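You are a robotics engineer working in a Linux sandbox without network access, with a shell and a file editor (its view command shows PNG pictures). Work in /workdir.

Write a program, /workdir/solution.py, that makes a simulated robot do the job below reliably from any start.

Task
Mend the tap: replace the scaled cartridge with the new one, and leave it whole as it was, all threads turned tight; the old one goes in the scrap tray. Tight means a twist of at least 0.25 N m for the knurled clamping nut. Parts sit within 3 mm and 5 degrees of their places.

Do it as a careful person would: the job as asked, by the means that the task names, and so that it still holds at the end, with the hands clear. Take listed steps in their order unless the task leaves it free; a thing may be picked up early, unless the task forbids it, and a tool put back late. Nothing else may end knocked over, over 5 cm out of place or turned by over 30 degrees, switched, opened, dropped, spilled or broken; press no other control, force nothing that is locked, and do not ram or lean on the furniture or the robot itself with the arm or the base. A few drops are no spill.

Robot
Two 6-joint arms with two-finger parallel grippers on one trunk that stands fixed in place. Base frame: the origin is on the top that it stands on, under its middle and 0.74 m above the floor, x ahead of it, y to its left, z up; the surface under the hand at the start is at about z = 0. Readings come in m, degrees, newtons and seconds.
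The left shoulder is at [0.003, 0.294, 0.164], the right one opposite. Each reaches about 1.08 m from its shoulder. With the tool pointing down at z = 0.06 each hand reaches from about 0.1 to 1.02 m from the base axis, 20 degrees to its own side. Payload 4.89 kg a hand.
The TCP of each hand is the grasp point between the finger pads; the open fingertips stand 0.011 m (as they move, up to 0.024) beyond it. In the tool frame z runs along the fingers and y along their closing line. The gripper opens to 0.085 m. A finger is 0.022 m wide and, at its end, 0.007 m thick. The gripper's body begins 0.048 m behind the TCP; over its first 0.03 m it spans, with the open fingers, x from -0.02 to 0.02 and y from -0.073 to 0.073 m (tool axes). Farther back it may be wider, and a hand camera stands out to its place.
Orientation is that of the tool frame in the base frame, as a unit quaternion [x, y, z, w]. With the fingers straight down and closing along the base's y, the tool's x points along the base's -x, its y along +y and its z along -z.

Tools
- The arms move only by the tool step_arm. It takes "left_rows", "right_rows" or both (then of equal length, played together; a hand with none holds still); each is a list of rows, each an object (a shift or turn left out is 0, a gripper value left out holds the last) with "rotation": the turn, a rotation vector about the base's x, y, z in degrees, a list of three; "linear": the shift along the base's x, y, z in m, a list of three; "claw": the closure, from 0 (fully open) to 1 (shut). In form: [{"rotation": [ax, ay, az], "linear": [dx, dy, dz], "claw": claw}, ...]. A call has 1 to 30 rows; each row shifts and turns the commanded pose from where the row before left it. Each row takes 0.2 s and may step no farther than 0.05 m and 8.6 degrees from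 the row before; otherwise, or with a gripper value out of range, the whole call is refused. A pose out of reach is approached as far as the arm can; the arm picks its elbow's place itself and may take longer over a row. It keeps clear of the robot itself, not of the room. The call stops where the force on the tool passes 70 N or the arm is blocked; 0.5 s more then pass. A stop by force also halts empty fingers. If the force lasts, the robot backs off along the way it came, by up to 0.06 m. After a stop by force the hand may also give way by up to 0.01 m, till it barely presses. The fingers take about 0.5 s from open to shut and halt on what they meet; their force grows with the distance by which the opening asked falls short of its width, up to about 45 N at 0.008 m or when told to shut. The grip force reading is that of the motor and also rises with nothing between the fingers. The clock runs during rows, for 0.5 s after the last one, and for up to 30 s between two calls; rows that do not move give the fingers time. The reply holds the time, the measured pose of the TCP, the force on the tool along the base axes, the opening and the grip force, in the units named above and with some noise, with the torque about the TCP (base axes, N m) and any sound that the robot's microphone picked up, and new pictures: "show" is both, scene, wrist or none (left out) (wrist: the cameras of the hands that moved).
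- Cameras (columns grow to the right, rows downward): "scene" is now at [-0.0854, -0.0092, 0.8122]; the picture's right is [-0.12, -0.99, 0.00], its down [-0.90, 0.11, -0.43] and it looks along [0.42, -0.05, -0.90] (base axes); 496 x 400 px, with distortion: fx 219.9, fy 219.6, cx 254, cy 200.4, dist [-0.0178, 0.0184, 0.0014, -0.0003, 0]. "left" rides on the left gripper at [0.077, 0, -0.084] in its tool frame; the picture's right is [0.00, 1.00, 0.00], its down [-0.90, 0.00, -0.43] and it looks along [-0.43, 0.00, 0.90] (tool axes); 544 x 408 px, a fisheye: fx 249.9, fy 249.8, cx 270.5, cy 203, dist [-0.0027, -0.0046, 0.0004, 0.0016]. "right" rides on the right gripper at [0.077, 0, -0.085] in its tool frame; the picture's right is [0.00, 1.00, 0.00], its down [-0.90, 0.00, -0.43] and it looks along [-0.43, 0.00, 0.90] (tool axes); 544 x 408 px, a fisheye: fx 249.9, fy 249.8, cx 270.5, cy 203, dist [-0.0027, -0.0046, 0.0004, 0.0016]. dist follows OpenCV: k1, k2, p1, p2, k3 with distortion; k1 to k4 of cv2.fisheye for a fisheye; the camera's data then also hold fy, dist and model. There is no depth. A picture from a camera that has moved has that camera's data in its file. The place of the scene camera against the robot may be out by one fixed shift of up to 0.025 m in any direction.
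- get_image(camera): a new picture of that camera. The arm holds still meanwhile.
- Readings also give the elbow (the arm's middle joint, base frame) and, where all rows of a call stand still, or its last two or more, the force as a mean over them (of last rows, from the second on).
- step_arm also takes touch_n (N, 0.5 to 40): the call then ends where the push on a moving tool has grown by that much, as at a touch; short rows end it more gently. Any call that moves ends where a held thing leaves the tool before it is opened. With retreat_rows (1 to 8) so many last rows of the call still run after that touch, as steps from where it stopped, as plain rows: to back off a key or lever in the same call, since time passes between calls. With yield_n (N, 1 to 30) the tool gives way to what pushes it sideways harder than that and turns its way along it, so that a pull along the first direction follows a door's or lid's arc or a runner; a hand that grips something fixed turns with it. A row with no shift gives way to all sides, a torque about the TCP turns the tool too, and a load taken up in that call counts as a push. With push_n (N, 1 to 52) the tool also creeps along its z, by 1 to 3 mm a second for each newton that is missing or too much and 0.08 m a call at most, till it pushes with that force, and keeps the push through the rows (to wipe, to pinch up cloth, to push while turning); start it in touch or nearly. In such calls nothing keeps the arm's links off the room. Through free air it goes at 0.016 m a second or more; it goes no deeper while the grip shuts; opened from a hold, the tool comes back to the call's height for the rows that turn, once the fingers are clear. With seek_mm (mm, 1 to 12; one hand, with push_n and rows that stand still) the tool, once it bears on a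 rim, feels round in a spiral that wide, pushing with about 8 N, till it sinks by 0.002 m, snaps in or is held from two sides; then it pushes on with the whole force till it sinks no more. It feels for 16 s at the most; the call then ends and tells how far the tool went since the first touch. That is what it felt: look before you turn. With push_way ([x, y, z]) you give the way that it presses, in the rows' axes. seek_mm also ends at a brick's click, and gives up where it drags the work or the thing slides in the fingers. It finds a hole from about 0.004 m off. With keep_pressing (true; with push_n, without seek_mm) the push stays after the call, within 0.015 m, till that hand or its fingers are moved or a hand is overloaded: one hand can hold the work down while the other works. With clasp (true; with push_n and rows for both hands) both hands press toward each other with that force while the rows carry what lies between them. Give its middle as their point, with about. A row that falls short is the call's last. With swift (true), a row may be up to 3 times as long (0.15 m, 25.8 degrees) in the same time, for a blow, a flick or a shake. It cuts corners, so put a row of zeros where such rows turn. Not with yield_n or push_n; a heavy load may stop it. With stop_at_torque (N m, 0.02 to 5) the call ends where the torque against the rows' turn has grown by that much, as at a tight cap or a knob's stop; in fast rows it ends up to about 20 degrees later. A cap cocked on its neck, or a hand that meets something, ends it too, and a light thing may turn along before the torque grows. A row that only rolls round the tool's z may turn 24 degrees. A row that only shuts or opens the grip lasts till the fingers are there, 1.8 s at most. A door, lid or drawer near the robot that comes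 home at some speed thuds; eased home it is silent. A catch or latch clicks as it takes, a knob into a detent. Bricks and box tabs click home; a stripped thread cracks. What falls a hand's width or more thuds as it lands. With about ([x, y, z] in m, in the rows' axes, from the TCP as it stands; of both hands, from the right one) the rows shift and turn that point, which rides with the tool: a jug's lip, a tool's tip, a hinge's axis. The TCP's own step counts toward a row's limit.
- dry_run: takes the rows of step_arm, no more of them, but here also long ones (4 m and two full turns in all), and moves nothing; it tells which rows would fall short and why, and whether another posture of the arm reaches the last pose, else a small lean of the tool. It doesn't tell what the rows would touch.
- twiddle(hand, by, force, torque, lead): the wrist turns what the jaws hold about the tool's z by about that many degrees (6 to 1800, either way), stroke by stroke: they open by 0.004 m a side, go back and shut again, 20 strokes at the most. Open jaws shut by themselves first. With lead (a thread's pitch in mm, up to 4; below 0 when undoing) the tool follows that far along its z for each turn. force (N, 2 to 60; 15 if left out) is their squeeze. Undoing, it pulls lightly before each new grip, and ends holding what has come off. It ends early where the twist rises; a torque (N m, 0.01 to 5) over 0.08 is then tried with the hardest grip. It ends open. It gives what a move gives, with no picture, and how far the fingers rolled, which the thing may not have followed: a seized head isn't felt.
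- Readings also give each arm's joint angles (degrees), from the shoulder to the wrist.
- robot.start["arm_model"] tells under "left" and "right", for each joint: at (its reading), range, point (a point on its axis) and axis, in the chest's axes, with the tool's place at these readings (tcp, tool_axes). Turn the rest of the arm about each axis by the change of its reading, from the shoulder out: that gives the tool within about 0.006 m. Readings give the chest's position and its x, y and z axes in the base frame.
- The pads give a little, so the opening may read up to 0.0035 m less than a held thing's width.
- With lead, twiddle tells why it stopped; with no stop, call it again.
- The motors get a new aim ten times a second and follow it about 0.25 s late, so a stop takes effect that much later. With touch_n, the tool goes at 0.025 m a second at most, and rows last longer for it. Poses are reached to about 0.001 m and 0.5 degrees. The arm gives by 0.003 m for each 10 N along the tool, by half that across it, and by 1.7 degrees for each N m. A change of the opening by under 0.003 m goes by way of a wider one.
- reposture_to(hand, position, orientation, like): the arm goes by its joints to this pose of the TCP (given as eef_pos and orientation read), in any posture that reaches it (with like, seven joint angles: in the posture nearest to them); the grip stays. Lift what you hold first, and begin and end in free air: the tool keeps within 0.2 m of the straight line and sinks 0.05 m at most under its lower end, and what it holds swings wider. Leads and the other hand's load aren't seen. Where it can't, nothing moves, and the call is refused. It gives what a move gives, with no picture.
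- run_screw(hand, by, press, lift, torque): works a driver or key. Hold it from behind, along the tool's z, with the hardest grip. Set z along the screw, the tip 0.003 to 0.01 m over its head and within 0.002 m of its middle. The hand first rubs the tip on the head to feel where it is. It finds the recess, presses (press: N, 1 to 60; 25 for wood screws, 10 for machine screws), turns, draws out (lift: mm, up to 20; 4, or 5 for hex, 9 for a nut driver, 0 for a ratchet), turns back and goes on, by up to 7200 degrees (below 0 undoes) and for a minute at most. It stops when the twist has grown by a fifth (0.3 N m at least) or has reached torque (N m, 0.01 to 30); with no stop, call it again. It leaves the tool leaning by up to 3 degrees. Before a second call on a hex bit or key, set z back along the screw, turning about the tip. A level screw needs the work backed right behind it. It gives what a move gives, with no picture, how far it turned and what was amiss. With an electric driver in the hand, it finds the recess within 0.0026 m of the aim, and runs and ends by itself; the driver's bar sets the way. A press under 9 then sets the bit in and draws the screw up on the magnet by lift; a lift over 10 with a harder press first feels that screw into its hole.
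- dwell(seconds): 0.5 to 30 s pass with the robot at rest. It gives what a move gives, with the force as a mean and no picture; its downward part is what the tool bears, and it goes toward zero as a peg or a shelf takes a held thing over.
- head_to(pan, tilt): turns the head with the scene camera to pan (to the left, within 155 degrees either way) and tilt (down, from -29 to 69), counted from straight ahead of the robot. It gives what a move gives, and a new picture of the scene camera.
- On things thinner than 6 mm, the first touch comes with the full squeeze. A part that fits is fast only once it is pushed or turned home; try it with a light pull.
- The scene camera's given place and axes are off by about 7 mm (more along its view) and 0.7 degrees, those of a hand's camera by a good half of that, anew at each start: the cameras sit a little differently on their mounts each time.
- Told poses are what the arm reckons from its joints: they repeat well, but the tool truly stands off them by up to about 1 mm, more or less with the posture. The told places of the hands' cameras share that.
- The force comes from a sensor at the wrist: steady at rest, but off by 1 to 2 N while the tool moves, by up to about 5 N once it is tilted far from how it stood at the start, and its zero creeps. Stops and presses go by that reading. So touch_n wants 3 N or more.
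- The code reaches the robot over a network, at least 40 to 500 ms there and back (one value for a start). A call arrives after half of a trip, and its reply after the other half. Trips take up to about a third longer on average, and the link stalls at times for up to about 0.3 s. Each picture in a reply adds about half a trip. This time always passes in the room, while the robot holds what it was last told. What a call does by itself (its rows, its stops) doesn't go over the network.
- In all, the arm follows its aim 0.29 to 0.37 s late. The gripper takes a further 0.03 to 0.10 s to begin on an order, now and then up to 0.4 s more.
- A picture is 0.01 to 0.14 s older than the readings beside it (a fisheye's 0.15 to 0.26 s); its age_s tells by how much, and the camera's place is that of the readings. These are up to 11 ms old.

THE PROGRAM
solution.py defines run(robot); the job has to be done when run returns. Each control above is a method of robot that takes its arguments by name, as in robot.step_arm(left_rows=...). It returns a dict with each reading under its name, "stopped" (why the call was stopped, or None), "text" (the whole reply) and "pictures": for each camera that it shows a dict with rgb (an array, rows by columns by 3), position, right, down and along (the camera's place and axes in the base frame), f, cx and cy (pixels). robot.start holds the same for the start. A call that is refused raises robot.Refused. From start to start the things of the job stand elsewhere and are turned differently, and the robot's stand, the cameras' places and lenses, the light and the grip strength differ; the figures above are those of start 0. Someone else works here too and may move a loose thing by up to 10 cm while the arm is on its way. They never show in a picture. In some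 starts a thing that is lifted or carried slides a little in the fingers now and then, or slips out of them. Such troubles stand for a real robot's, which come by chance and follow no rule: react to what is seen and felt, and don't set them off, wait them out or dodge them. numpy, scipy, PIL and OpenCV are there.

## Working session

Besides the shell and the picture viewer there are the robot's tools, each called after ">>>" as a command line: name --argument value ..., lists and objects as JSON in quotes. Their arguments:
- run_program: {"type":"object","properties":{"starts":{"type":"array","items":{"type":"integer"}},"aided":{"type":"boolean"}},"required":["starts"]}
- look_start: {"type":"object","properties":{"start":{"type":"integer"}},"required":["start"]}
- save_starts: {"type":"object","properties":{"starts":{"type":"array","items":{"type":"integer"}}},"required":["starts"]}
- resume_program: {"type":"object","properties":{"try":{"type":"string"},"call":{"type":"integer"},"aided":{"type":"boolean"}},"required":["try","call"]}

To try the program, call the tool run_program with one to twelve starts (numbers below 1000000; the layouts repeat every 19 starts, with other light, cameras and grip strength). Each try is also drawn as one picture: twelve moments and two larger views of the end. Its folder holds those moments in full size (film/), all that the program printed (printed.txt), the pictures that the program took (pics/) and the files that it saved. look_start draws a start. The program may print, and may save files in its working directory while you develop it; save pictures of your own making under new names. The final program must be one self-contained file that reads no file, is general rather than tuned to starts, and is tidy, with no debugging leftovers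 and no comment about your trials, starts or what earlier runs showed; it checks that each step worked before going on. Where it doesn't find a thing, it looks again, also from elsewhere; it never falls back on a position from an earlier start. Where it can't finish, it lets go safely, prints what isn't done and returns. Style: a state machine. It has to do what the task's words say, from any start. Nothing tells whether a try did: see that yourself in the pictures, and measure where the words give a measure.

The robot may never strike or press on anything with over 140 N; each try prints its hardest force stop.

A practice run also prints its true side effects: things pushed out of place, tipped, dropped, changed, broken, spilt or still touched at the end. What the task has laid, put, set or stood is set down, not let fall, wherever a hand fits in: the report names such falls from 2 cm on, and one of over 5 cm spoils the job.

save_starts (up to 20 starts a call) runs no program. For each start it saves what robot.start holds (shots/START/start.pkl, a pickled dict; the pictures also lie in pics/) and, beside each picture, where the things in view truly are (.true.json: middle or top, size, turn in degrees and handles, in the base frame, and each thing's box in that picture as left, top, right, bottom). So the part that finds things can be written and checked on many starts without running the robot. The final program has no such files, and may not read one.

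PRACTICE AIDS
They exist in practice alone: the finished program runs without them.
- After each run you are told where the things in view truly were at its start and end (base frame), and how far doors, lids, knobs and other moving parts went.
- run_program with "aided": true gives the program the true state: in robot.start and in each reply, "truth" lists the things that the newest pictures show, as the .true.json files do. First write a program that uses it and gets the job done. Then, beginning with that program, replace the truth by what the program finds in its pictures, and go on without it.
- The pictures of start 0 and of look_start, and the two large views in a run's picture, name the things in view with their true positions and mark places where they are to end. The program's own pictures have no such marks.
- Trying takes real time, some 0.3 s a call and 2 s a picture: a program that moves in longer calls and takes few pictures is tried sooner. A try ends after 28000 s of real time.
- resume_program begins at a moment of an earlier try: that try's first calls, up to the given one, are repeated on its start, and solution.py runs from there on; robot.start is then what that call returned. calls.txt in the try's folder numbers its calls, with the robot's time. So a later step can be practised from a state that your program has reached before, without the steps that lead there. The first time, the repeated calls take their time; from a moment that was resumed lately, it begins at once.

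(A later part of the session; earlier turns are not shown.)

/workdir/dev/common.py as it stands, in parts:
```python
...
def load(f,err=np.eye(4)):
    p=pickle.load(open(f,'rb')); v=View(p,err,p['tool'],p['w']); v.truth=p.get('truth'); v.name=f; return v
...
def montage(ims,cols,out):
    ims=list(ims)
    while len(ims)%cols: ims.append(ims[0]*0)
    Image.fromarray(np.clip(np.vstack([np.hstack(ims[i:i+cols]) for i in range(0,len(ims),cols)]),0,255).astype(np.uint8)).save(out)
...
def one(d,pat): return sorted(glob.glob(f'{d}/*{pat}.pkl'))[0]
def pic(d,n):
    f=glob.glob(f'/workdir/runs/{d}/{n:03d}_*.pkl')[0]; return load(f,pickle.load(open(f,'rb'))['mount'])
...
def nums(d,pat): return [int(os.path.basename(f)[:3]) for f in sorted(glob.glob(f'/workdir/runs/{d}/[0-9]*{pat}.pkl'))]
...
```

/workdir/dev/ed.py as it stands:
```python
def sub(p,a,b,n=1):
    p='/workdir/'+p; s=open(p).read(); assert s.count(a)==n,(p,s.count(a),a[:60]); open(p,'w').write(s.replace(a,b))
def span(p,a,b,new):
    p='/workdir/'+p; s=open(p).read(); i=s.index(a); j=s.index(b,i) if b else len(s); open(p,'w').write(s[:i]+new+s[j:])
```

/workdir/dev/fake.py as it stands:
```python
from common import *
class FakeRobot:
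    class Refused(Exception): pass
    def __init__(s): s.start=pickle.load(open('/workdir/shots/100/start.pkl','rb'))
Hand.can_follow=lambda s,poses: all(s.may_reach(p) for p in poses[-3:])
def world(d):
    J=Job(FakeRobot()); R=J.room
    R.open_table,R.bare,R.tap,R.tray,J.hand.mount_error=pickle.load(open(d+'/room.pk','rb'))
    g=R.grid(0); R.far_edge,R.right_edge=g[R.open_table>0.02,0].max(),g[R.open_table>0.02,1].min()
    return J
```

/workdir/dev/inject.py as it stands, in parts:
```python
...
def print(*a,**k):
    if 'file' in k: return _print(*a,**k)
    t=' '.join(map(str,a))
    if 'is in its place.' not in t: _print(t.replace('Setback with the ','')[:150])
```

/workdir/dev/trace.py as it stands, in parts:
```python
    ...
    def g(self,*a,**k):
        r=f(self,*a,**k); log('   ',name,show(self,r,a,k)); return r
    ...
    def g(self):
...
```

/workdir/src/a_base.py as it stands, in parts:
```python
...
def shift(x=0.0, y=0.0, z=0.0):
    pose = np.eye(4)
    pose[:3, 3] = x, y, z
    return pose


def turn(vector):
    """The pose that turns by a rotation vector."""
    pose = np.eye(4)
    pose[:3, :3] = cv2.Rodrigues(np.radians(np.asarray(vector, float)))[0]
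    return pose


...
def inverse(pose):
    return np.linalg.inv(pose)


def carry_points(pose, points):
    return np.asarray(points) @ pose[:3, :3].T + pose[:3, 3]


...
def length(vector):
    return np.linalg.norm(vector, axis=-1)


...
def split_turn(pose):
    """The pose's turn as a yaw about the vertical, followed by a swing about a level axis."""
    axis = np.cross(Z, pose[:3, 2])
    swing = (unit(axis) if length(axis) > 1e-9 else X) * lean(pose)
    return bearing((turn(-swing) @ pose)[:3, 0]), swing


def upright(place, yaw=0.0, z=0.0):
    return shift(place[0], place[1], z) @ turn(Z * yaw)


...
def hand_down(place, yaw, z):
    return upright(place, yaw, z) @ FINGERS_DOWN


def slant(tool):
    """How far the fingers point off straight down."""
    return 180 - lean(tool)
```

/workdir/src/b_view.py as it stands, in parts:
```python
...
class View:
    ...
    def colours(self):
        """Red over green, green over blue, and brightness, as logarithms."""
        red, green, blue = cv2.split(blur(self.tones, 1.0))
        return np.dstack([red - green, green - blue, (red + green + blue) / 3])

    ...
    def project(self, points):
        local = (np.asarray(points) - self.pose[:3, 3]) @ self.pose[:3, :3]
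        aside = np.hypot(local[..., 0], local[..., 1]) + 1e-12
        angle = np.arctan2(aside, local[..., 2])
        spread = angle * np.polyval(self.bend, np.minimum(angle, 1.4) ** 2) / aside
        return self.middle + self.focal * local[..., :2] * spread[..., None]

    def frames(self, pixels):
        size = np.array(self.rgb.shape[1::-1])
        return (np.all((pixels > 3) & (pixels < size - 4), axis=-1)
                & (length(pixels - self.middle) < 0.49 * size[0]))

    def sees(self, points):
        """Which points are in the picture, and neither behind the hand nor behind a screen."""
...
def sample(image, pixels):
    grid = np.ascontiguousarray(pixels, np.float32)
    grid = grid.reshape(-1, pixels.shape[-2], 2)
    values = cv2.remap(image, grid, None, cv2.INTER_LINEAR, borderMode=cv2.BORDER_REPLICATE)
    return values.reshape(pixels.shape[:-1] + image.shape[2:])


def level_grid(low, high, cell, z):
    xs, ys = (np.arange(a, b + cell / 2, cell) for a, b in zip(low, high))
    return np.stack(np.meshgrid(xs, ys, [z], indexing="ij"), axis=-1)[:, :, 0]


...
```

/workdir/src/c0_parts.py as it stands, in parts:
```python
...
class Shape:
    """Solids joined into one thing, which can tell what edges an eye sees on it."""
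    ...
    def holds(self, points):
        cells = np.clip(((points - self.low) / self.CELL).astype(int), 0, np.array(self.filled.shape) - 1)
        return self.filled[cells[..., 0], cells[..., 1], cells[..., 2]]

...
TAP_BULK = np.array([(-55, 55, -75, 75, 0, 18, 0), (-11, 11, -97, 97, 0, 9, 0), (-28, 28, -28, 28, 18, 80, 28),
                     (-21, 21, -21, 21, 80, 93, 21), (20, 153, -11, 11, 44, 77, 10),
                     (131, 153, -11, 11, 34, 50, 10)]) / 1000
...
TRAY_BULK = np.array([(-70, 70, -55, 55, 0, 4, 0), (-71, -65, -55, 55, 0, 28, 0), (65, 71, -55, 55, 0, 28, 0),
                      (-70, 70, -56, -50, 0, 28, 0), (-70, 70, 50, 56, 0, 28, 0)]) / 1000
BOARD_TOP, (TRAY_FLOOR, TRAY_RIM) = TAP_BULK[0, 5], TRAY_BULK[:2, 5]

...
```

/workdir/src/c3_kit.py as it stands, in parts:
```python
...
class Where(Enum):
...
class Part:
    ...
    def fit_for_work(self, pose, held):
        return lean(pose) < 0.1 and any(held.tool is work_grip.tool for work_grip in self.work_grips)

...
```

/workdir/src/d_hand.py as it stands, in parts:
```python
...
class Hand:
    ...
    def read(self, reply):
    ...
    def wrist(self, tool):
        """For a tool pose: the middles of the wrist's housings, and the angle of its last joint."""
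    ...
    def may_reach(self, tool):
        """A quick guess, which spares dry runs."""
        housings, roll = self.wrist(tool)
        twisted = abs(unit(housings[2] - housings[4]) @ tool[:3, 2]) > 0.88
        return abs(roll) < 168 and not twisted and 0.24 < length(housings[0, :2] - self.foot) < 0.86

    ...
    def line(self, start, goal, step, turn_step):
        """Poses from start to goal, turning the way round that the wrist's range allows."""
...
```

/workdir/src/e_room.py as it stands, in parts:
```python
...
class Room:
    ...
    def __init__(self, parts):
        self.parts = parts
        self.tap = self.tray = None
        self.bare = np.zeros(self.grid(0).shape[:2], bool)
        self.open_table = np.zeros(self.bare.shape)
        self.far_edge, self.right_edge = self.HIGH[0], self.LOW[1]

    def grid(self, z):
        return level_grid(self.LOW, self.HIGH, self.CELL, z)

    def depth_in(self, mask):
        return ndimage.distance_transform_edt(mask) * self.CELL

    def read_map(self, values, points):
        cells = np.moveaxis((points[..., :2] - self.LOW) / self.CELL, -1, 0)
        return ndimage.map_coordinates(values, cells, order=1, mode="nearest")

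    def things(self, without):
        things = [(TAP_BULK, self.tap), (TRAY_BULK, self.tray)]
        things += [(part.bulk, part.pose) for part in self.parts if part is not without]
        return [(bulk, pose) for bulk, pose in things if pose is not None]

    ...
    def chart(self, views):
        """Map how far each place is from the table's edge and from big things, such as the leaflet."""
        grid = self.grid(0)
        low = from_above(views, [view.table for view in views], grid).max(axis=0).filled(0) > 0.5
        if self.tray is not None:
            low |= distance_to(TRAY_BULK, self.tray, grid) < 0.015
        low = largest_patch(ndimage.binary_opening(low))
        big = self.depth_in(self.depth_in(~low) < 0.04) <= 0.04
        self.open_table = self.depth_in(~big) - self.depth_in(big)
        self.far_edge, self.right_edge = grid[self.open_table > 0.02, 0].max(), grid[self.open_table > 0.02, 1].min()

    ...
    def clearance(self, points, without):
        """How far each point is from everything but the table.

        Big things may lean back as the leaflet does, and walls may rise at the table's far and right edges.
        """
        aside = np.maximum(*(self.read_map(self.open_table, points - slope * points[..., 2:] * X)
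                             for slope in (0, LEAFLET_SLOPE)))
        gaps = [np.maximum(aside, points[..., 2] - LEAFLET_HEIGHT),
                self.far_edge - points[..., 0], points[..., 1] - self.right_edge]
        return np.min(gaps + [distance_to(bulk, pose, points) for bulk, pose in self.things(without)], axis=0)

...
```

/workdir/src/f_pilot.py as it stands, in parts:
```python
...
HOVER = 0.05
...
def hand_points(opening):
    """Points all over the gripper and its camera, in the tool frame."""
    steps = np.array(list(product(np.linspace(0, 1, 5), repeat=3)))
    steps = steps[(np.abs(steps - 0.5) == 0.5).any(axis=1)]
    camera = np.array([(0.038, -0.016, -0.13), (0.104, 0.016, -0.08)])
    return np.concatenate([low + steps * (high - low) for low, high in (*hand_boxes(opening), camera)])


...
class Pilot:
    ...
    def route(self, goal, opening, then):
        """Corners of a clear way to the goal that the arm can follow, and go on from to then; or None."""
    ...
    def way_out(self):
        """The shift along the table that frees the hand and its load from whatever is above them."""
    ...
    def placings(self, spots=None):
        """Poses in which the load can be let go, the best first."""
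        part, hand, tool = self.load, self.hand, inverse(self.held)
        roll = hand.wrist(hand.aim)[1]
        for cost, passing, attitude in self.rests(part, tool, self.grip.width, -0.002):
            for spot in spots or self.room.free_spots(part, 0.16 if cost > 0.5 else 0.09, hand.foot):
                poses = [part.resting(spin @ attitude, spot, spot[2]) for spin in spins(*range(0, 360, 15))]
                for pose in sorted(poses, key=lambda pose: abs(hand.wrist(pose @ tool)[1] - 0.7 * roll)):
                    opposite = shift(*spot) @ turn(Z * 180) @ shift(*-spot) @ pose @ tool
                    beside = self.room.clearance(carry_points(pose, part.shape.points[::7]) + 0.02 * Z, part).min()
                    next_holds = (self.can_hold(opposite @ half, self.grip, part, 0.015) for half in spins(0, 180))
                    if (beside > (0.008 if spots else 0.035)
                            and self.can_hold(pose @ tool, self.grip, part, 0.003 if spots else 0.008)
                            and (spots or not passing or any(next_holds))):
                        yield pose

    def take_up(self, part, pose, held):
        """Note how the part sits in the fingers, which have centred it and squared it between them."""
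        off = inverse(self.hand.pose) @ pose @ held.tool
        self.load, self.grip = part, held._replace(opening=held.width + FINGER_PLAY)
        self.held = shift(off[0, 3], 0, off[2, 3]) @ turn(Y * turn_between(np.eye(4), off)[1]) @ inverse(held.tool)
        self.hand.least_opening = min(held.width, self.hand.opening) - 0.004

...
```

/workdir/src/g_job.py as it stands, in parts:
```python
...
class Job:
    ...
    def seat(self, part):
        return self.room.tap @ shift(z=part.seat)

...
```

```bash
cd /workdir && grep -n "" runs/025_start2001/calls.txt | sed -n '395,440p' | cut -c1-260; cat > dev/t29.py <<'EOF'
from fake import *
J=world('/workdir/runs/025_start2001'); R=J.room; P=J.pilot
for q in (J.new,J.nut,J.cover): q.pose=J.seat(q)
part=J.lever; part.pose=upright((.053,-.080),77); part.where=Where.LOOSE
J.hand.aim=hand_down((.118,-.053),0,.195); J.hand.pose=J.hand.aim.copy()
print('open',R.read_map(R.open_table,level_grid((-.04,-.16),(.16,.08),.02,0)).round(3))
n=0
for pose,held in P.holds(part):
    tool=pose@held.tool; n+=1
    if n<60: print(n,held.point*1000,round(held.width*1000),round(slant(tool)),tool[:3,3],tool[:3,2],round(J.hand.wrist(tool)[1]))
print(n)
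im=np.dstack([np.clip(R.open_table*1500+128,0,255),R.bare*255,(R.open_table>0)*255])[::-1,::-1]
Image.fromarray(im.astype(np.uint8)).resize((843,663),0).save('/workdir/v1.png')
EOF
cd dev && python3 t29.py
```

```text
395:395 593.1 s step_arm
396:396 594.3 s step_arm
397:397 594.6 s get_image
398:398 595.2 s dry_run
399:399 595.7 s dry_run
400:400 601.4 s step_arm
401:401 602.6 s step_arm
402:402 602.8 s get_image
403:403 603.3 s dry_run
404:404 607.1 s step_arm
405:405 608.2 s step_arm
406:406 608.5 s get_image
407:407 632.1 s dry_run
408:408 633.4 s step_arm
409:409 634.5 s step_arm
410:410 634.8 s get_image
411:411 635.2 s dry_run
412:412 637.4 s step_arm
413:413 638.5 s step_arm
414:414 638.8 s get_image
415:415 639.4 s dry_run
416:416 643.2 s step_arm
417:417 644.3 s step_arm
418:418 644.6 s get_image
419:419 648.1 s dry_run
420:420 648.4 s dry_run
421:421 648.9 s dry_run
422:422 654.5 s step_arm
423:423 655.6 s step_arm
424:424 655.9 s get_image
425:425 656.4 s dry_run
426:426 656.7 s dry_run
427:427 657.2 s dry_run
428:428 662.6 s step_arm
429:429 663.8 s step_arm
430:430 664.1 s get_image
431:431 664.5 s dry_run
432:432 667.7 s step_arm
433:433 668.9 s step_arm
434:434 669.1 s get_image
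435:435 696.6 s step_arm
436:436 696.9 s dry_run
437:437 698.7 s step_arm
438:438 699.9 s step_arm
439:439 700.1 s get_image
440:440 700.6 s dry_run
open [[ 0.01   0.01   0.01   0.01   0.01   0.01  -0.005 -0.025 -0.045 -0.041 -0.022 -0.005  0.01 ]
 [ 0.03   0.03   0.03   0.03   0.03   0.016 -0.005 -0.025 -0.045 -0.038 -0.02   0.005  0.025]
 [ 0.05   0.05   0.05   0.05   0.03   0.011 -0.01  -0.03  -0.049 -0.032 -0.014  0.01   0.027]
 [ 0.07   0.07   0.07   0.051  0.032  0.014 -0.01  -0.027 -0.034 -0.021 -0.005  0.016  0.034]
 [ 0.09   0.09   0.076  0.057  0.038  0.021  0.005 -0.011 -0.015 -0.007  0.011  0.025  0.043]
 [ 0.11   0.101  0.083  0.065  0.047  0.032  0.018  0.01   0.007  0.014  0.025  0.039  0.053]
 [ 0.127  0.11   0.092  0.075  0.06   0.046  0.036  0.029  0.025  0.032  0.04   0.053  0.067]
 [ 0.136  0.119  0.103  0.088  0.074  0.063  0.054  0.047  0.045  0.051  0.058  0.068  0.081]
 [ 0.147  0.131  0.117  0.103  0.09   0.081  0.073  0.067  0.065  0.07   0.076  0.085  0.096]
 [ 0.159  0.145  0.131  0.118  0.107  0.098  0.092  0.086  0.085  0.089  0.095  0.103  0.112]
 [ 0.173  0.159  0.146  0.135  0.125  0.117  0.111  0.106  0.105  0.108  0.114  0.121  0.13 ]]
0
```

```bash
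cd /workdir/dev && cat > t30.py <<'EOF'
from fake import *
d='025_start2001'
vs=[pic(d,n) for n in (71,72,73,79,103,76)]
montage([v.rgb for v in vs],3,'/workdir/v2.png')
J=world('/workdir/runs/'+d); R=J.room; P=J.pilot; H=J.hand
print(H.foot,H.side_step)
for q in (J.new,J.nut,J.cover): q.pose=J.seat(q)
part=J.lever; part.pose=upright((.053,-.080),77); part.where=Where.LOOSE
for held in part.work_grips:
    tool=part.pose@held.tool
    hs,roll=H.wrist(tool); print(roll,H.may_reach(tool),hs,R.clearance(hs,part))
    pts=carry_points(tool,hand_points(round(held.opening,3))); c=R.clearance(pts,part); print(c.min(),pts[c.argmin()])
EOF
python3 t30.py
```

```text
[ 0.06 -0.42] 0.13406843
8.087849499749579 True [[ 0.061 -0.044  0.272]
 [ 0.069 -0.025  0.272]
 [ 0.025 -0.137  0.272]
 [ 0.088 -0.161  0.272]
 [ 0.15  -0.185  0.272]] [0.022 0.019 0.075 0.132 0.153]
-0.0362856674968289 [-0.002 -0.009  0.108]
-171.91215050025045 False [[ 0.061 -0.044  0.272]
 [ 0.069 -0.025  0.272]
 [ 0.025 -0.137  0.272]
 [ 0.088 -0.161  0.272]
 [ 0.15  -0.185  0.272]] [0.022 0.019 0.075 0.132 0.153]
-0.03628566749682904 [-0.002 -0.009  0.108]
```

View /workdir/v2.png

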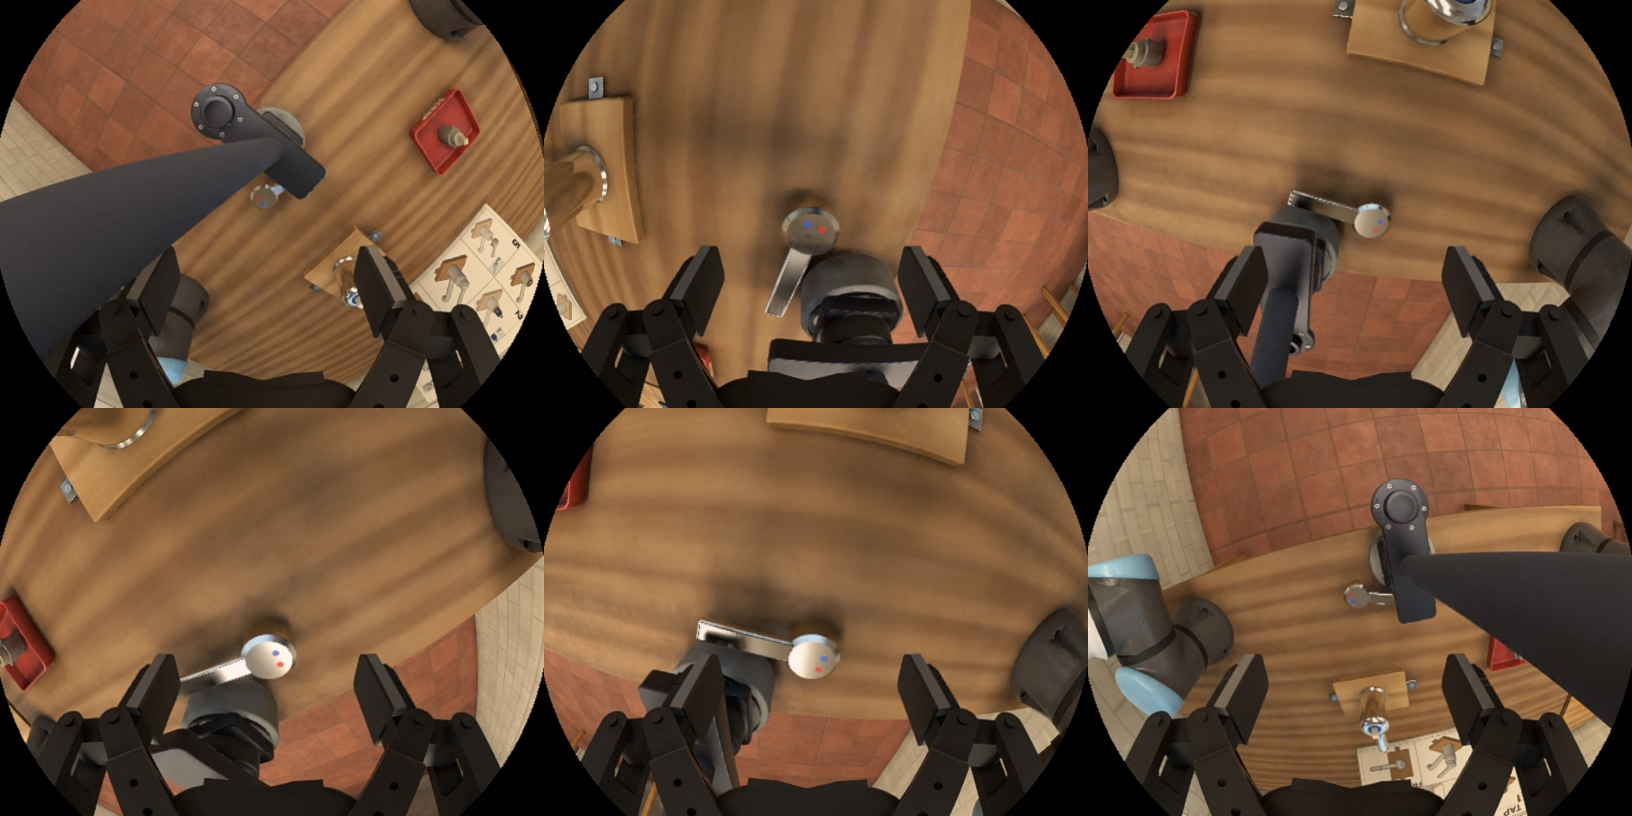

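View /workdir/v1.png

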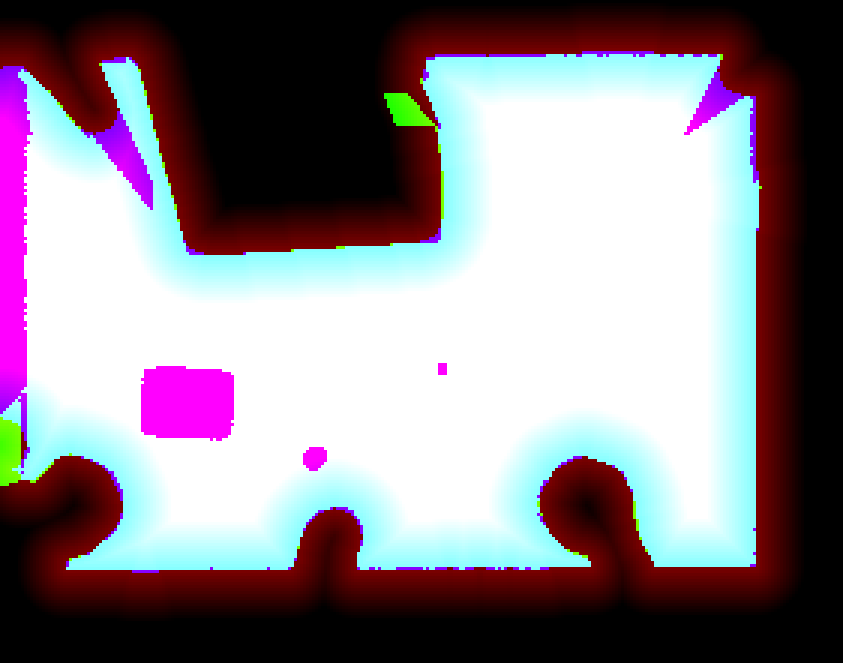

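```bash
cd /workdir/dev && cat > t31.py <<'EOF'
from common import *
xs=np.arange(-.16,.14,.004); ys=np.arange(-.09,.09,.004); zs=np.arange(0,.42,.004)
G=np.stack(np.meshgrid(xs,ys,zs,indexing='ij'),-1); pts=G.reshape(len(xs)*len(ys),len(zs),3)
ims=[]
for d in sys.argv[1:]:
    free=np.zeros(pts.shape[:2])
    for n in nums(d,''):
        f=glob.glob(f'/workdir/runs/{d}/{n:03d}_*.pkl')[0]
        if 'find' not in f and 'inspect' not in f: continue
        v=pic(d,n); red=np.float32((v.colours[...,0]+v.colours[...,1])>0.55)
        free+=(sample(red,v.project(pts))>0.9)&v.frames(v.project(pts))
    occ=(free<2).reshape(G.shape[:3])
    side=occ.any(axis=1).T[::-1]; front=occ.any(axis=0).T[::-1]
    ims.append(np.hstack([side,np.ones((len(zs),1)),front,np.ones((len(zs),1))]))
    for k in range(0,len(zs),4):
        p=G[:,:,k][occ[:,:,k]]
        if len(p) and d==sys.argv[1]: print(round(zs[k],3),p.min(0)[:2],p.max(0)[:2])
im=np.hstack(ims)*255
Image.fromarray(im.astype(np.uint8)).resize((im.shape[1]*4,im.shape[0]*4),0).save('/workdir/v1.png')
EOF
python3 t31.py 025_start2001 025_start2006 025_start2007; python3 - <<'EOF'
import pickle,glob,numpy as np
for f in sorted(glob.glob('/workdir/shots/1[01]?/start.pkl'))[:20]:
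    s=pickle.load(open(f,'rb')); print(f[15:18],s['pictures']['scene']['position'],s['chest position'] if 'chest position' in s else [k for k in s if 'chest' in k],np.round(s['arm_model']['right']['point'][0],3),np.round(s['arm_model']['left']['point'][0],3))
EOF
```

```text
0.0 [-0.064 -0.05 ] [0.048 0.05 ]
0.016 [-0.064 -0.05 ] [0.056 0.05 ]
0.032 [-0.06 -0.05] [0.06 0.05]
0.048 [-0.044 -0.046] [0.052 0.046]
0.064 [-0.116 -0.042] [0.052 0.042]
0.08 [-0.116 -0.034] [0.06  0.042]
0.096 [-0.116 -0.03 ] [0.072 0.034]
0.112 [-0.108 -0.034] [0.072 0.034]
0.128 [-0.088 -0.034] [0.06  0.022]
0.144 [-0.092 -0.03 ] [0.052 0.022]
0.16 [-0.076 -0.018] [0.028 0.022]
0.176 [-0.096 -0.042] [0.    0.038]
0.192 [-0.092 -0.042] [0.    0.042]
0.208 [-0.084 -0.042] [0.008 0.046]
0.224 [-0.084 -0.038] [0.016 0.046]
0.24 [-0.052 -0.046] [0.016 0.046]
0.256 [-0.052 -0.054] [0.012 0.042]
0.272 [-0.056 -0.066] [0.008 0.038]
0.288 [-0.16  -0.062] [0.132 0.086]
0.304 [-0.16  -0.058] [0.14  0.086]
0.32 [-0.16 -0.09] [0.14  0.086]
0.336 [-0.16 -0.09] [0.14  0.086]
0.352 [-0.16 -0.09] [0.14  0.086]
0.368 [-0.16 -0.09] [0.14  0.086]
0.384 [-0.16 -0.09] [0.14  0.086]
0.4 [-0.16 -0.09] [0.14  0.086]
0.416 [-0.16 -0.09] [0.14  0.086]
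100 [-0.0857  0.003   0.8118] [0.0, -0.0001, 0.1639] [ 0.06 -0.42  0.  ] [0.06 0.42 0.  ]
101 [-0.093   0.0197  0.8085] [-0.0, -0.0, 0.1642] [ 0.06 -0.42  0.  ] [0.06 0.42 0.  ]
102 [-0.0765  0.041   0.8285] [0.0001, -0.0, 0.1638] [ 0.06 -0.42  0.  ] [0.06 0.42 0.  ]
103 [-0.0841  0.0031  0.8129] [0.0, -0.0, 0.1638] [ 0.06 -0.42  0.  ] [0.06 0.42 0.  ]
104 [-0.0965  0.0239  0.8073] [-0.0, -0.0, 0.164] [ 0.06 -0.42  0.  ] [0.06 0.42 0.  ]
105 [-0.0804  0.0238  0.8187] [-0.0001, -0.0001, 0.1641] [ 0.06 -0.42  0.  ] [0.06 0.42 0.  ]
106 [-0.0892 -0.0134  0.81  ] [-0.0, 0.0002, 0.1639] [ 0.06 -0.42  0.  ] [0.06 0.42 0.  ]
107 [-0.0933  0.0233  0.8091] [-0.0, -0.0003, 0.1641] [ 0.06 -0.42  0.  ] [0.06 0.42 0.  ]
108 [-0.0874 -0.0091  0.8109] [0.0001, -0.0001, 0.1641] [ 0.06 -0.42  0.  ] [0.06 0.42 0.  ]
109 [-0.0932  0.0475  0.8178] [-0.0001, -0.0001, 0.1638] [ 0.06 -0.42  0.  ] [0.06 0.42 0.  ]
110 [-0.0842 -0.0044  0.8128] [0.0, 0.0001, 0.1641] [ 0.06 -0.42  0.  ] [0.06 0.42 0.  ]
111 [-0.0938  0.0286  0.8101] [0.0, -0.0001, 0.1639] [ 0.06 -0.42  0.  ] [0.06 0.42 0.  ]
112 [-0.0921  0.0158  0.8084] [-0.0, 0.0002, 0.1641] [ 0.06 -0.42  0.  ] [0.06 0.42 0.  ]
113 [-0.0922 -0.0038  0.8072] [-0.0001, -0.0, 0.164] [ 0.06 -0.42  0.  ] [0.06 0.42 0.  ]
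114 [-0.0872  0.008   0.8109] [-0.0, 0.0001, 0.1641] [ 0.06 -0.42  0.  ] [0.06 0.42 0.  ]
115 [-0.0724  0.0227  0.8257] [0.0, -0.0001, 0.1641] [ 0.06 -0.42  0.  ] [0.06 0.42 0.  ]
116 [-0.075   0.0353  0.8273] [-0.0002, -0.0002, 0.164] [ 0.06 -0.42  0.  ] [0.06 0.42 0.  ]
117 [-0.0877  0.0134  0.8111] [0.0001, 0.0001, 0.164] [ 0.06 -0.42  0.  ] [0.06 0.42 0.  ]
118 [-0.0767  0.0246  0.8221] [0.0001, 0.0002, 0.1642] [ 0.06 -0.42  0.  ] [0.06 0.42 0.  ]
119 [-0.0915  0.0214  0.8098] [-0.0001, 0.0, 0.164] [ 0.06 -0.42  0.  ] [0.06 0.42 0.  ]
```

View /workdir/v1.png

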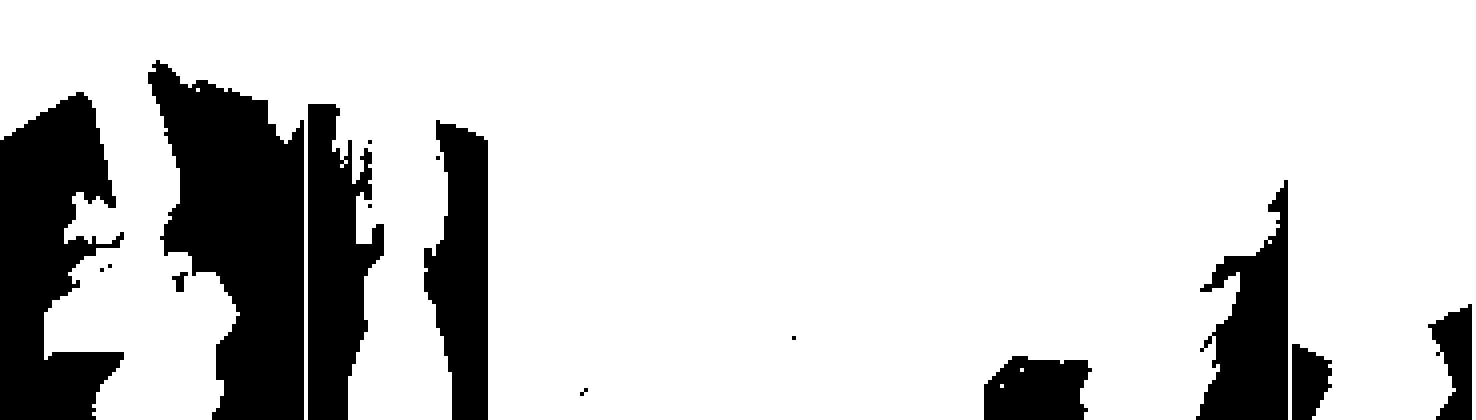

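```bash
cd /workdir/dev && cat > t32.py <<'EOF'
from common import *
S=Shape.__new__(Shape)
def wire(v,sc=1):
    im=np.clip(v.rgb*1.3,0,255).astype(np.uint8).copy()
    def poly(P,col=(0,255,0)):
        P=np.concatenate([np.linspace(a,b,8) for a,b in zip(P,P[1:])]); px=v.project(P); ok=v.frames(px)
        for a,b,o in zip(px,px[1:],ok[:-1]&ok[1:]):
            if o: cv2.line(im,tuple(np.int32(a)),tuple(np.int32(b)),col,1)
    a=np.radians(np.arange(0,361,15))
    for r,z,x in ((.05,0,0),(.05,.035,0),(.02,.12,-.015),(.02,.2,-.025)): poly(np.c_[x+r*np.cos(a),r*np.sin(a),a*0+z])
    for z in (.09,.11): poly(np.array([(.072,.026,z),(.072,-.026,z),(-.115,-.026,z),(-.115,.026,z),(.072,.026,z)]),(255,255,0))
    return im
ims=[wire(pic('025_start2001',n)) for n in (71,73,76)]
for s in (2000,2003,2006,2007,2009,2011):
    d=f'025_start{s}'; best=max(nums(d,'find*'),key=lambda n:(lambda v:v.sees(np.array([[.07,0,.1],[0,0,.1],[0,0,0],[-.1,0,.1]])).sum()-length(v.pose[:3,3]))(pic(d,n)))
    ims.append(wire(pic(d,best)))
montage(ims,3,'/workdir/v2.png')
EOF
python3 t32.py
```

```text
(no output)
```

View /workdir/v2.png

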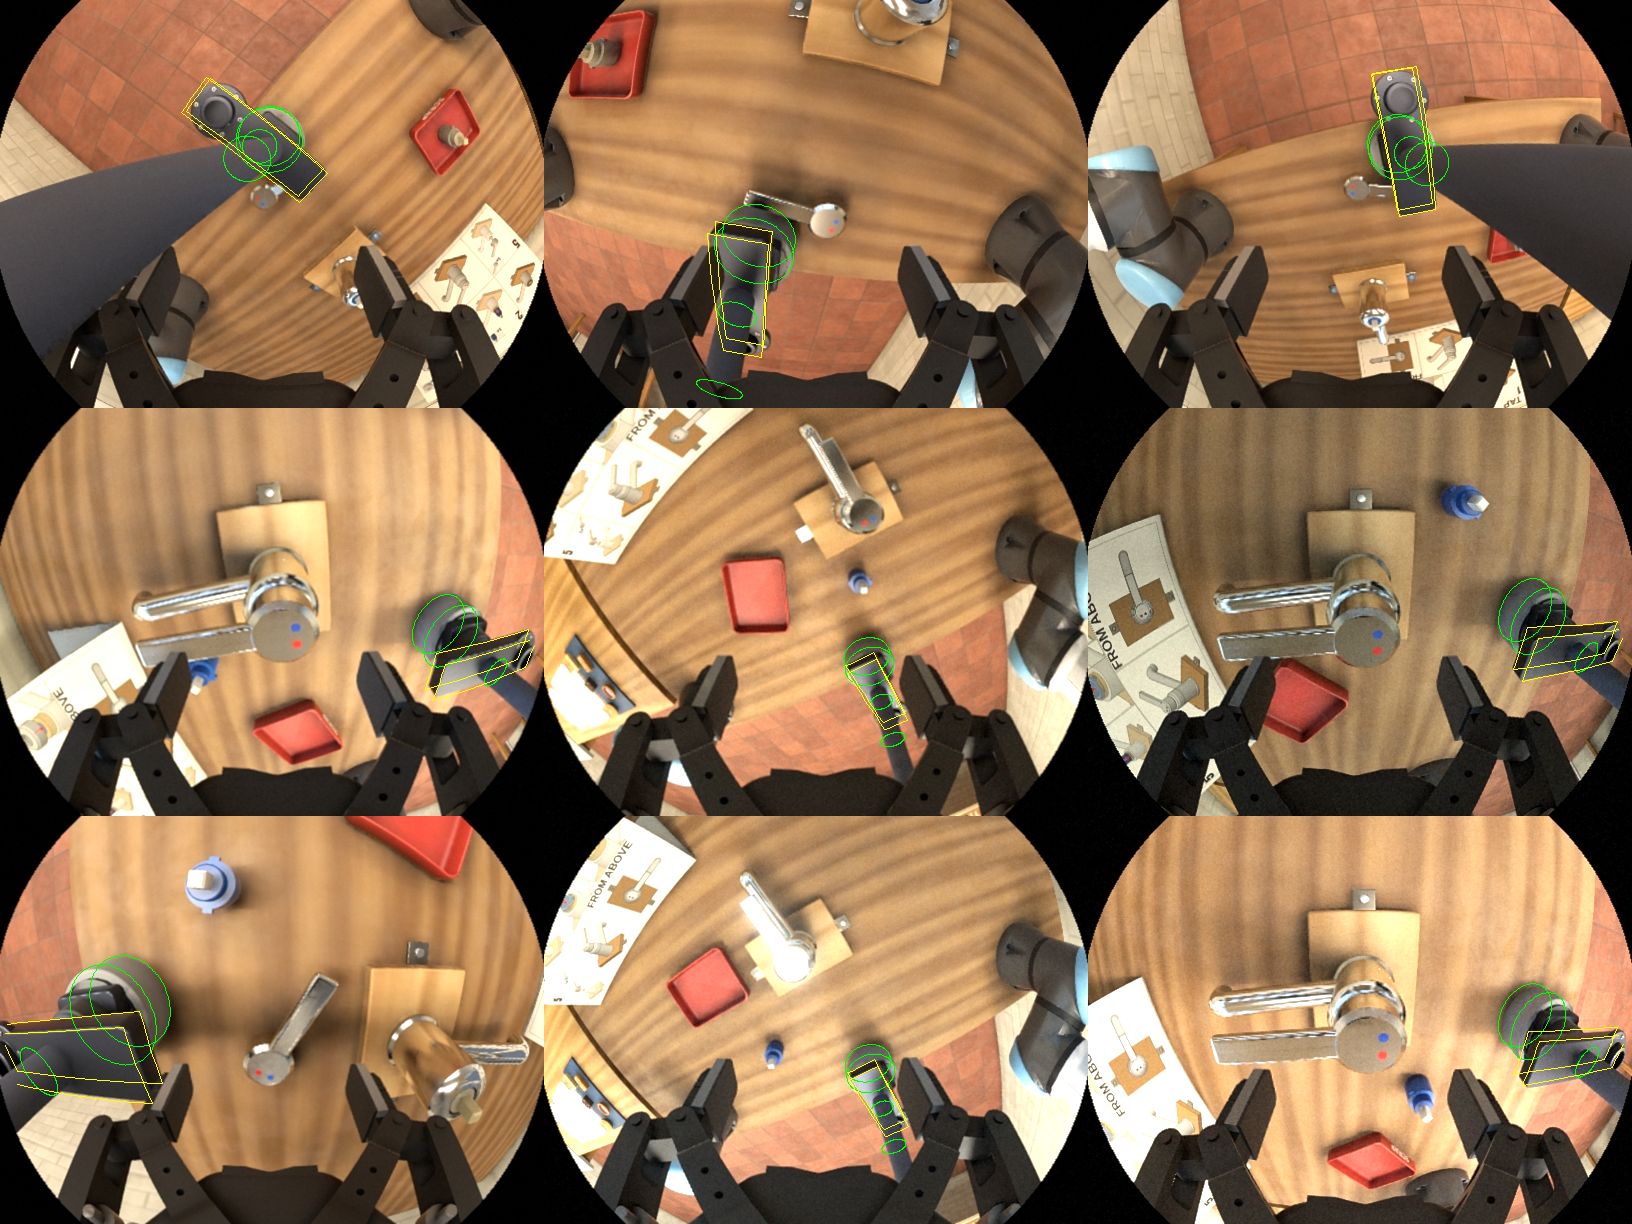

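```bash
cd /workdir && python3 - <<'EOF'
exec(open('dev/ed.py').read())
sub('src/c0_parts.py','''BOARD_TOP, (TRAY''','''MAST_BULK = np.array([(-50, 50, -50, 50, 0, 38, 50), (-36, 36, -36, 36, 38, 90, 30), (-118, 72, -28, 28, 85, 112, 0),
                      (-55, 5, -18, 18, 112, 300, 18), (-130, -10, -25, 25, 300, 850, 25)]) / 1000
BOARD_TOP, (TRAY''')
sub('src/e_room.py','''        things = [(TAP_BULK, self.tap), (TRAY_BULK, self.tray)]''','''        things = [(TAP_BULK, self.tap), (TRAY_BULK, self.tray), (MAST_BULK, np.eye(4))]''')
sub('src/e_room.py','''        self.open_table = np.zeros(self.bare.shape)
''','''        self.open_table = self.open_air = np.zeros(self.bare.shape)
''')
sub('src/e_room.py','''        self.open_table = self.depth_in(~big) - self.depth_in(big)
''','''        by_the_mast = (grid[..., 0] < 0.08) & (np.abs(grid[..., 1]) < 0.3)
        self.open_table, self.open_air = (self.depth_in(free) - self.depth_in(~free)
                                          for free in (~big, ~big | by_the_mast))
''')
sub('src/e_room.py','''        """Map how far each place is from the table's edge and from big things, such as the leaflet."""
''','''        """Map how far each place is from the table's edge and from big things, such as the leaflet.

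        Between the arms, the air beyond the edge is open but for the robot's own camera mast.
        """
''')
sub('src/e_room.py','''self.read_map(self.open_table, points - slope''','''self.read_map(self.open_air, points - slope''')
sub('dev/fake.py','''    return J''','''    fr=(R.open_table>0)|((g[...,0]<.08)&(abs(g[...,1])<.3)); R.open_air=R.depth_in(fr)-R.depth_in(~fr)
    return J''')
EOF
cat > dev/t33.py <<'EOF'
from fake import *
from collections import Counter
seed=int(sys.argv[1]); rng=np.random.default_rng(seed); ds=sorted(glob.glob('/workdir/runs/02[25]_*'))[seed%2::2]; out=[]
def attempt(J,part,spots=None,place=True):
    R,P=J.room,J.pilot; P.load=None; J.hand.opening=.085
    J.hand.aim=hand_down((.3,-.1),0,.25); J.hand.pose=J.hand.aim.copy(); res='nohold'
    for pose,held in islice(P.holds(part),40):
        tool=pose@held.tool; res='noroute'
        if P.route(tool@shift(z=-HOVER),max(0.05,held.opening),[tool]):
            if not place and part.fit_for_work(pose,held): return 'work',None
            J.hand.pose=tool; J.hand.opening=held.width; P.take_up(part,pose,held); J.hand.aim=tool
            keep,part.pose=part.pose,None
            J.hand.aim=shift(*P.way_out())@shift(z=.06 if place else .028)@tool
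            for q in islice(P.placings(spots),30):
                if P.route(shift(z=.015)@q@inverse(P.held),held.width,[]): part.pose=keep; return f'regrip',q
            part.pose=keep; return 'noplace',None
    return res,None
for d in ds:
    J=world(d); R=J.room
    p=pickle.load(open(one(d,'pick_lever'),'rb')); J.new.pose=p['parts']['new cartridge']
    for q in (J.old,J.nut,J.cover,J.lever): q.pose=J.seat(q)
    for q in (J.lever,J.cover,J.nut):
        r,pose=attempt(J,q); q.pose=pose; q.where=Where.LOOSE
    print(d[-9:],'tap',R.tap[:2,3].round(2),[(q.name[:3],(q.pose[:2,3]*1000).round().astype(int).tolist()) for q in (J.lever,J.cover,J.nut,J.new)],flush=True)
    J.old.pose=upright(R.tray[:2,3],0,.004)
    for part in (J.new,J.nut,J.cover,J.lever):
        home=part.pose
        for i in range(int(sys.argv[2])):
            while True:
                part.pose=shift(*turn(Z*rng.uniform(0,360))[:3,0]*rng.uniform(.05,.1))@home@turn(Z*rng.uniform(-25,25))
                pts=carry_points(part.pose,part.shape.points[::5])
                if R.clearance(pts,part).min()>0.002 and R.read_map(R.open_table,pts).min()>0: break
            r,_=attempt(J,part,place=False); out.append((d,part.name,part.pose,r))
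            if r.startswith('no'): print('    ',part.name,r,(part.pose[:2,3]*1000).round(),round(split_turn(part.pose)[0]),'rel tap',((part.pose[:2,3]-R.tap[:2,3])*1000).round(),'foot',round(length(part.pose[:2,3]-J.hand.foot)*1000),'open',round(float(R.read_map(R.open_table,pts).min())*1000),flush=True)
        part.pose=J.seat(part)
print(Counter((o[1],o[3]) for o in out)); pickle.dump(out,open(f'mov{seed}.pkl','wb'))
EOF
cd dev && (timeout 560 python3 t33.py 0 8 > o0.txt 2>&1 & timeout 560 python3 t33.py 1 8 > o1.txt 2>&1; wait); cat o0.txt o1.txt
```

```text
Traceback (most recent call last):
  File "/workdir/dev/t33.py", line 20, in <module>
    p=pickle.load(open(one(d,'pick_lever'),'rb')); J.new.pose=p['parts']['new cartridge']
                                                              ~^^^^^^^^^
KeyError: 'parts'
Traceback (most recent call last):
  File "/workdir/dev/t33.py", line 20, in <module>
    p=pickle.load(open(one(d,'pick_lever'),'rb')); J.new.pose=p['parts']['new cartridge']
                                                              ~^^^^^^^^^
KeyError: 'parts'
```

```bash
cd /workdir/dev && sed -i 's/02\[25\]_/02[45]_/' t33.py && (timeout 570 python3 t33.py 0 8 > o0.txt 2>&1 & timeout 570 python3 t33.py 1 8 > o1.txt 2>&1; wait); cat o0.txt o1.txt
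```

```text
24_start0 tap [ 0.28 -0.1 ] [('lev', [140, -120]), ('cov', [425, -205]), ('cla', [225, 75]), ('new', [150, -12])]
_start104 tap [ 0.28 -0.1 ] [('lev', [140, -100]), ('cov', [425, -205]), ('cla', [390, 50]), ('new', [209, 60])]
_start106 tap [ 0.23 -0.05] [('lev', [375, -155]), ('cov', [150, 110]), ('cla', [330, -260]), ('new', [132, -138])]
_start108 tap [ 0.29 -0.1 ] [('lev', [140, -100]), ('cov', [425, -210]), ('cla', [460, 0]), ('new', [382, 78])]
     lever nohold [ 86. -42.] 108 rel tap [-199.   58.] foot 379 open 10
     lever nohold [ 90. -35.] 114 rel tap [-196.   65.] foot 386 open 10
_start111 tap [ 0.23 -0.05] [('lev', [375, 55]), ('cov', [375, -155]), ('cla', [290, 130]), ('new', [160, 96])]
_start116 tap [ 0.29 -0.05] [('lev', [140, -90]), ('cov', [425, -155]), ('cla', [320, -235]), ('new', [228, 158])]
start2000 tap [ 0.23 -0.1 ] [('lev', [375, -205]), ('cov', [90, -115]), ('cla', [355, -320]), ('new', [342, 6])]
start2002 tap [ 0.28 -0.1 ] [('lev', [140, -105]), ('cov', [425, 5]), ('cla', [425, -205]), ('new', [250, 28])]
start2004 tap [ 0.28 -0.1 ] [('lev', [140, -105]), ('cov', [425, -205]), ('cla', [390, 50]), ('new', [208, 61])]
start2006 tap [ 0.23 -0.05] [('lev', [375, -155]), ('cov', [150, 110]), ('cla', [330, -260]), ('new', [132, -138])]
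start2008 tap [ 0.29 -0.1 ] [('lev', [140, -100]), ('cov', [425, -205]), ('cla', [335, -280]), ('new', [382, 78])]
start2010 tap [ 0.28 -0.1 ] [('lev', [425, -205]), ('cov', [110, -115]), ('cla', [340, -280]), ('new', [165, -19])]
Counter({('new cartridge', 'work'): 86, ('cover', 'work'): 79, ('clamping nut', 'work'): 77, ('lever', 'work'): 62, ('lever', 'regrip'): 32, ('clamping nut', 'regrip'): 19, ('cover', 'regrip'): 17, ('new cartridge', 'regrip'): 10, ('lever', 'nohold'): 2})
_start102 tap [ 0.29 -0.1 ] [('lev', [140, -100]), ('cov', [425, -205]), ('cla', [390, 50]), ('new', [251, 28])]
_start105 tap [ 0.28 -0.1 ] [('lev', [140, -100]), ('cov', [425, -205]), ('cla', [335, -280]), ('new', [398, 37])]
     cover nohold [ 373. -142.] -21 rel tap [ 88. -42.] foot 419 open 136
_start107 tap [ 0.28 -0.05] [('lev', [140, -90]), ('cov', [425, 55]), ('cla', [425, -155]), ('new', [110, 95])]
     cover nohold [370.  -5.] -8 rel tap [86. 45.] foot 519 open 137
_start109 tap [ 0.29 -0.  ] [('lev', [140, -90]), ('cov', [425, -105]), ('cla', [320, -185]), ('new', [141, 145])]
_start113 tap [ 0.29 -0.05] [('lev', [425, -155]), ('cov', [335, -230]), ('cla', [530, -70]), ('new', [150, -91])]
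_start117 tap [ 0.28 -0.1 ] [('lev', [425, 5]), ('cov', [425, -205]), ('cla', [210, 65]), ('new', [137, -31])]
start2001 tap [ 0.29 -0.1 ] [('lev', [140, -100]), ('cov', [420, -220]), ('cla', [360, 65]), ('new', [139, 28])]
start2003 tap [ 0.28 -0.1 ] [('lev', [425, 5]), ('cov', [425, -205]), ('cla', [335, -280]), ('new', [172, -57])]
start2005 tap [ 0.29 -0.1 ] [('lev', [140, -100]), ('cov', [425, -205]), ('cla', [335, -280]), ('new', [398, 36])]
start2007 tap [ 0.28 -0.05] [('lev', [140, -90]), ('cov', [425, -155]), ('cla', [425, 55]), ('new', [110, 95])]
start2009 tap [0.28 0.  ] [('lev', [140, -90]), ('cov', [425, -105]), ('cla', [330, -180]), ('new', [140, 145])]
start2011 tap [ 0.24 -0.05] [('lev', [375, 55]), ('cov', [375, -160]), ('cla', [90, -115]), ('new', [161, 95])]
Counter({('cover', 'work'): 86, ('new cartridge', 'work'): 85, ('clamping nut', 'work'): 80, ('lever', 'work'): 65, ('lever', 'regrip'): 31, ('clamping nut', 'regrip'): 16, ('new cartridge', 'regrip'): 11, ('cover', 'regrip'): 8, ('cover', 'nohold'): 2})
```

```bash
cd /workdir && python3 - <<'EOF'
exec(open('dev/ed.py').read())
sub('src/f_pilot.py','0.16 if cost > 0.5 else 0.09','0.16 if cost > 0.5 else 0.12')
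EOF
cd dev && (timeout 570 python3 t33.py 0 8 > o0.txt 2>&1 & timeout 570 python3 t22.py 1 200 > o1.txt 2>&1; wait); cat o0.txt o1.txt
```

```text
24_start0 tap [ 0.28 -0.1 ] [('lev', [445, -235]), ('cov', [195, 125]), ('cla', [555, -130]), ('new', [150, -12])]
_start104 tap [ 0.28 -0.1 ] [('lev', [445, -235]), ('cov', [400, -375]), ('cla', [100, 150]), ('new', [209, 60])]
_start106 tap [ 0.23 -0.05] [('lev', [385, -200]), ('cov', [130, 135]), ('cla', [205, 265]), ('new', [132, -138])]
_start108 tap [ 0.29 -0.1 ] [('lev', [445, -235]), ('cov', [400, -375]), ('cla', [355, 215]), ('new', [382, 78])]
_start111 tap [ 0.23 -0.05] [('lev', [395, 85]), ('cov', [390, -190]), ('cla', [395, -340]), ('new', [160, 96])]
_start116 tap [ 0.29 -0.05] [('lev', [445, -185]), ('cov', [385, -315]), ('cla', [85, 150]), ('new', [228, 158])]
start2000 tap [ 0.23 -0.1 ] [('lev', [395, -235]), ('cov', [400, -380]), ('cla', [590, -180]), ('new', [342, 6])]
start2002 tap [ 0.28 -0.1 ] [('lev', [445, -235]), ('cov', [145, 125]), ('cla', [555, -130]), ('new', [250, 28])]
start2004 tap [ 0.28 -0.1 ] [('lev', [445, -235]), ('cov', [400, -375]), ('cla', [100, 150]), ('new', [208, 61])]
start2006 tap [ 0.23 -0.05] [('lev', [385, -200]), ('cov', [130, 135]), ('cla', [205, 265]), ('new', [132, -138])]
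start2008 tap [ 0.29 -0.1 ] [('lev', [445, -235]), ('cov', [400, -375]), ('cla', [350, 215]), ('new', [382, 78])]
start2010 tap [ 0.28 -0.1 ] [('lev', [445, -235]), ('cov', [175, 120]), ('cla', [400, -375]), ('new', [165, -19])]
Counter({('lever', 'work'): 94, ('cover', 'work'): 90, ('clamping nut', 'work'): 87, ('new cartridge', 'work'): 86, ('new cartridge', 'regrip'): 10, ('clamping nut', 'regrip'): 9, ('cover', 'regrip'): 6, ('lever', 'regrip'): 2})
2_start6 cover 1 [368. -96.] rel tap [84.  4.] open 127 tray 266 lifthit w56 s0 gap5 lean180 10s
start112 cover 0 [328.  -6.] rel tap [93. -6.] open 134 tray 250 nohold  3s
_start10 scaled cartridge 1 [312.  57.] rel tap [ 27. 158.] open 227 tray 41 noplace w35 s33 gap5 1s
2_start9 lever 1 [ 59. -47.] rel tap [-226.   53.] open 29 tray 317 nohold  2s
2_start6 scaled cartridge 1 [378.  80.] rel tap [ 93. 180.] open 107 tray 118 noplace w35 s30 gap17 1s
2_start8 cover 1 [369. -79.] rel tap [84. 22.] open 165 tray 145 nohold  10s
start112 lever 0 [  3. -81.] rel tap [-232.  -81.] open 32 tray 385 nohold  2s
_start14 cover 0 [369.  12.] rel tap [85. 12.] open 179 tray 92 nohold  3s
_start14 lever 1 [403. -13.] rel tap [119. -12.] open 163 tray 123 nohold  2s
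start115 clamping nut 1 [ 365. -125.] rel tap [ 80. -25.] open 97 tray 238 nohold  2s
_start10 cover 0 [ 370. -128.] rel tap [ 85. -27.] open 165 tray 234 nohold  3s
start115 clamping nut 0 [ 365. -133.] rel tap [ 81. -34.] open 99 tray 247 nohold  3s
2_start5 scaled cartridge 2 [236.  44.] rel tap [  1. 144.] open 191 tray 53 noplace w35 s30 gap19 1s
2_start5 scaled cartridge 2 [270.  92.] rel tap [ 35. 193.] open 185 tray 23 noplace w69 s0 gap13 1s
Counter({'ok': 186, 'nohold': 9, 'noplace': 4, 'lifthit': 1})
```

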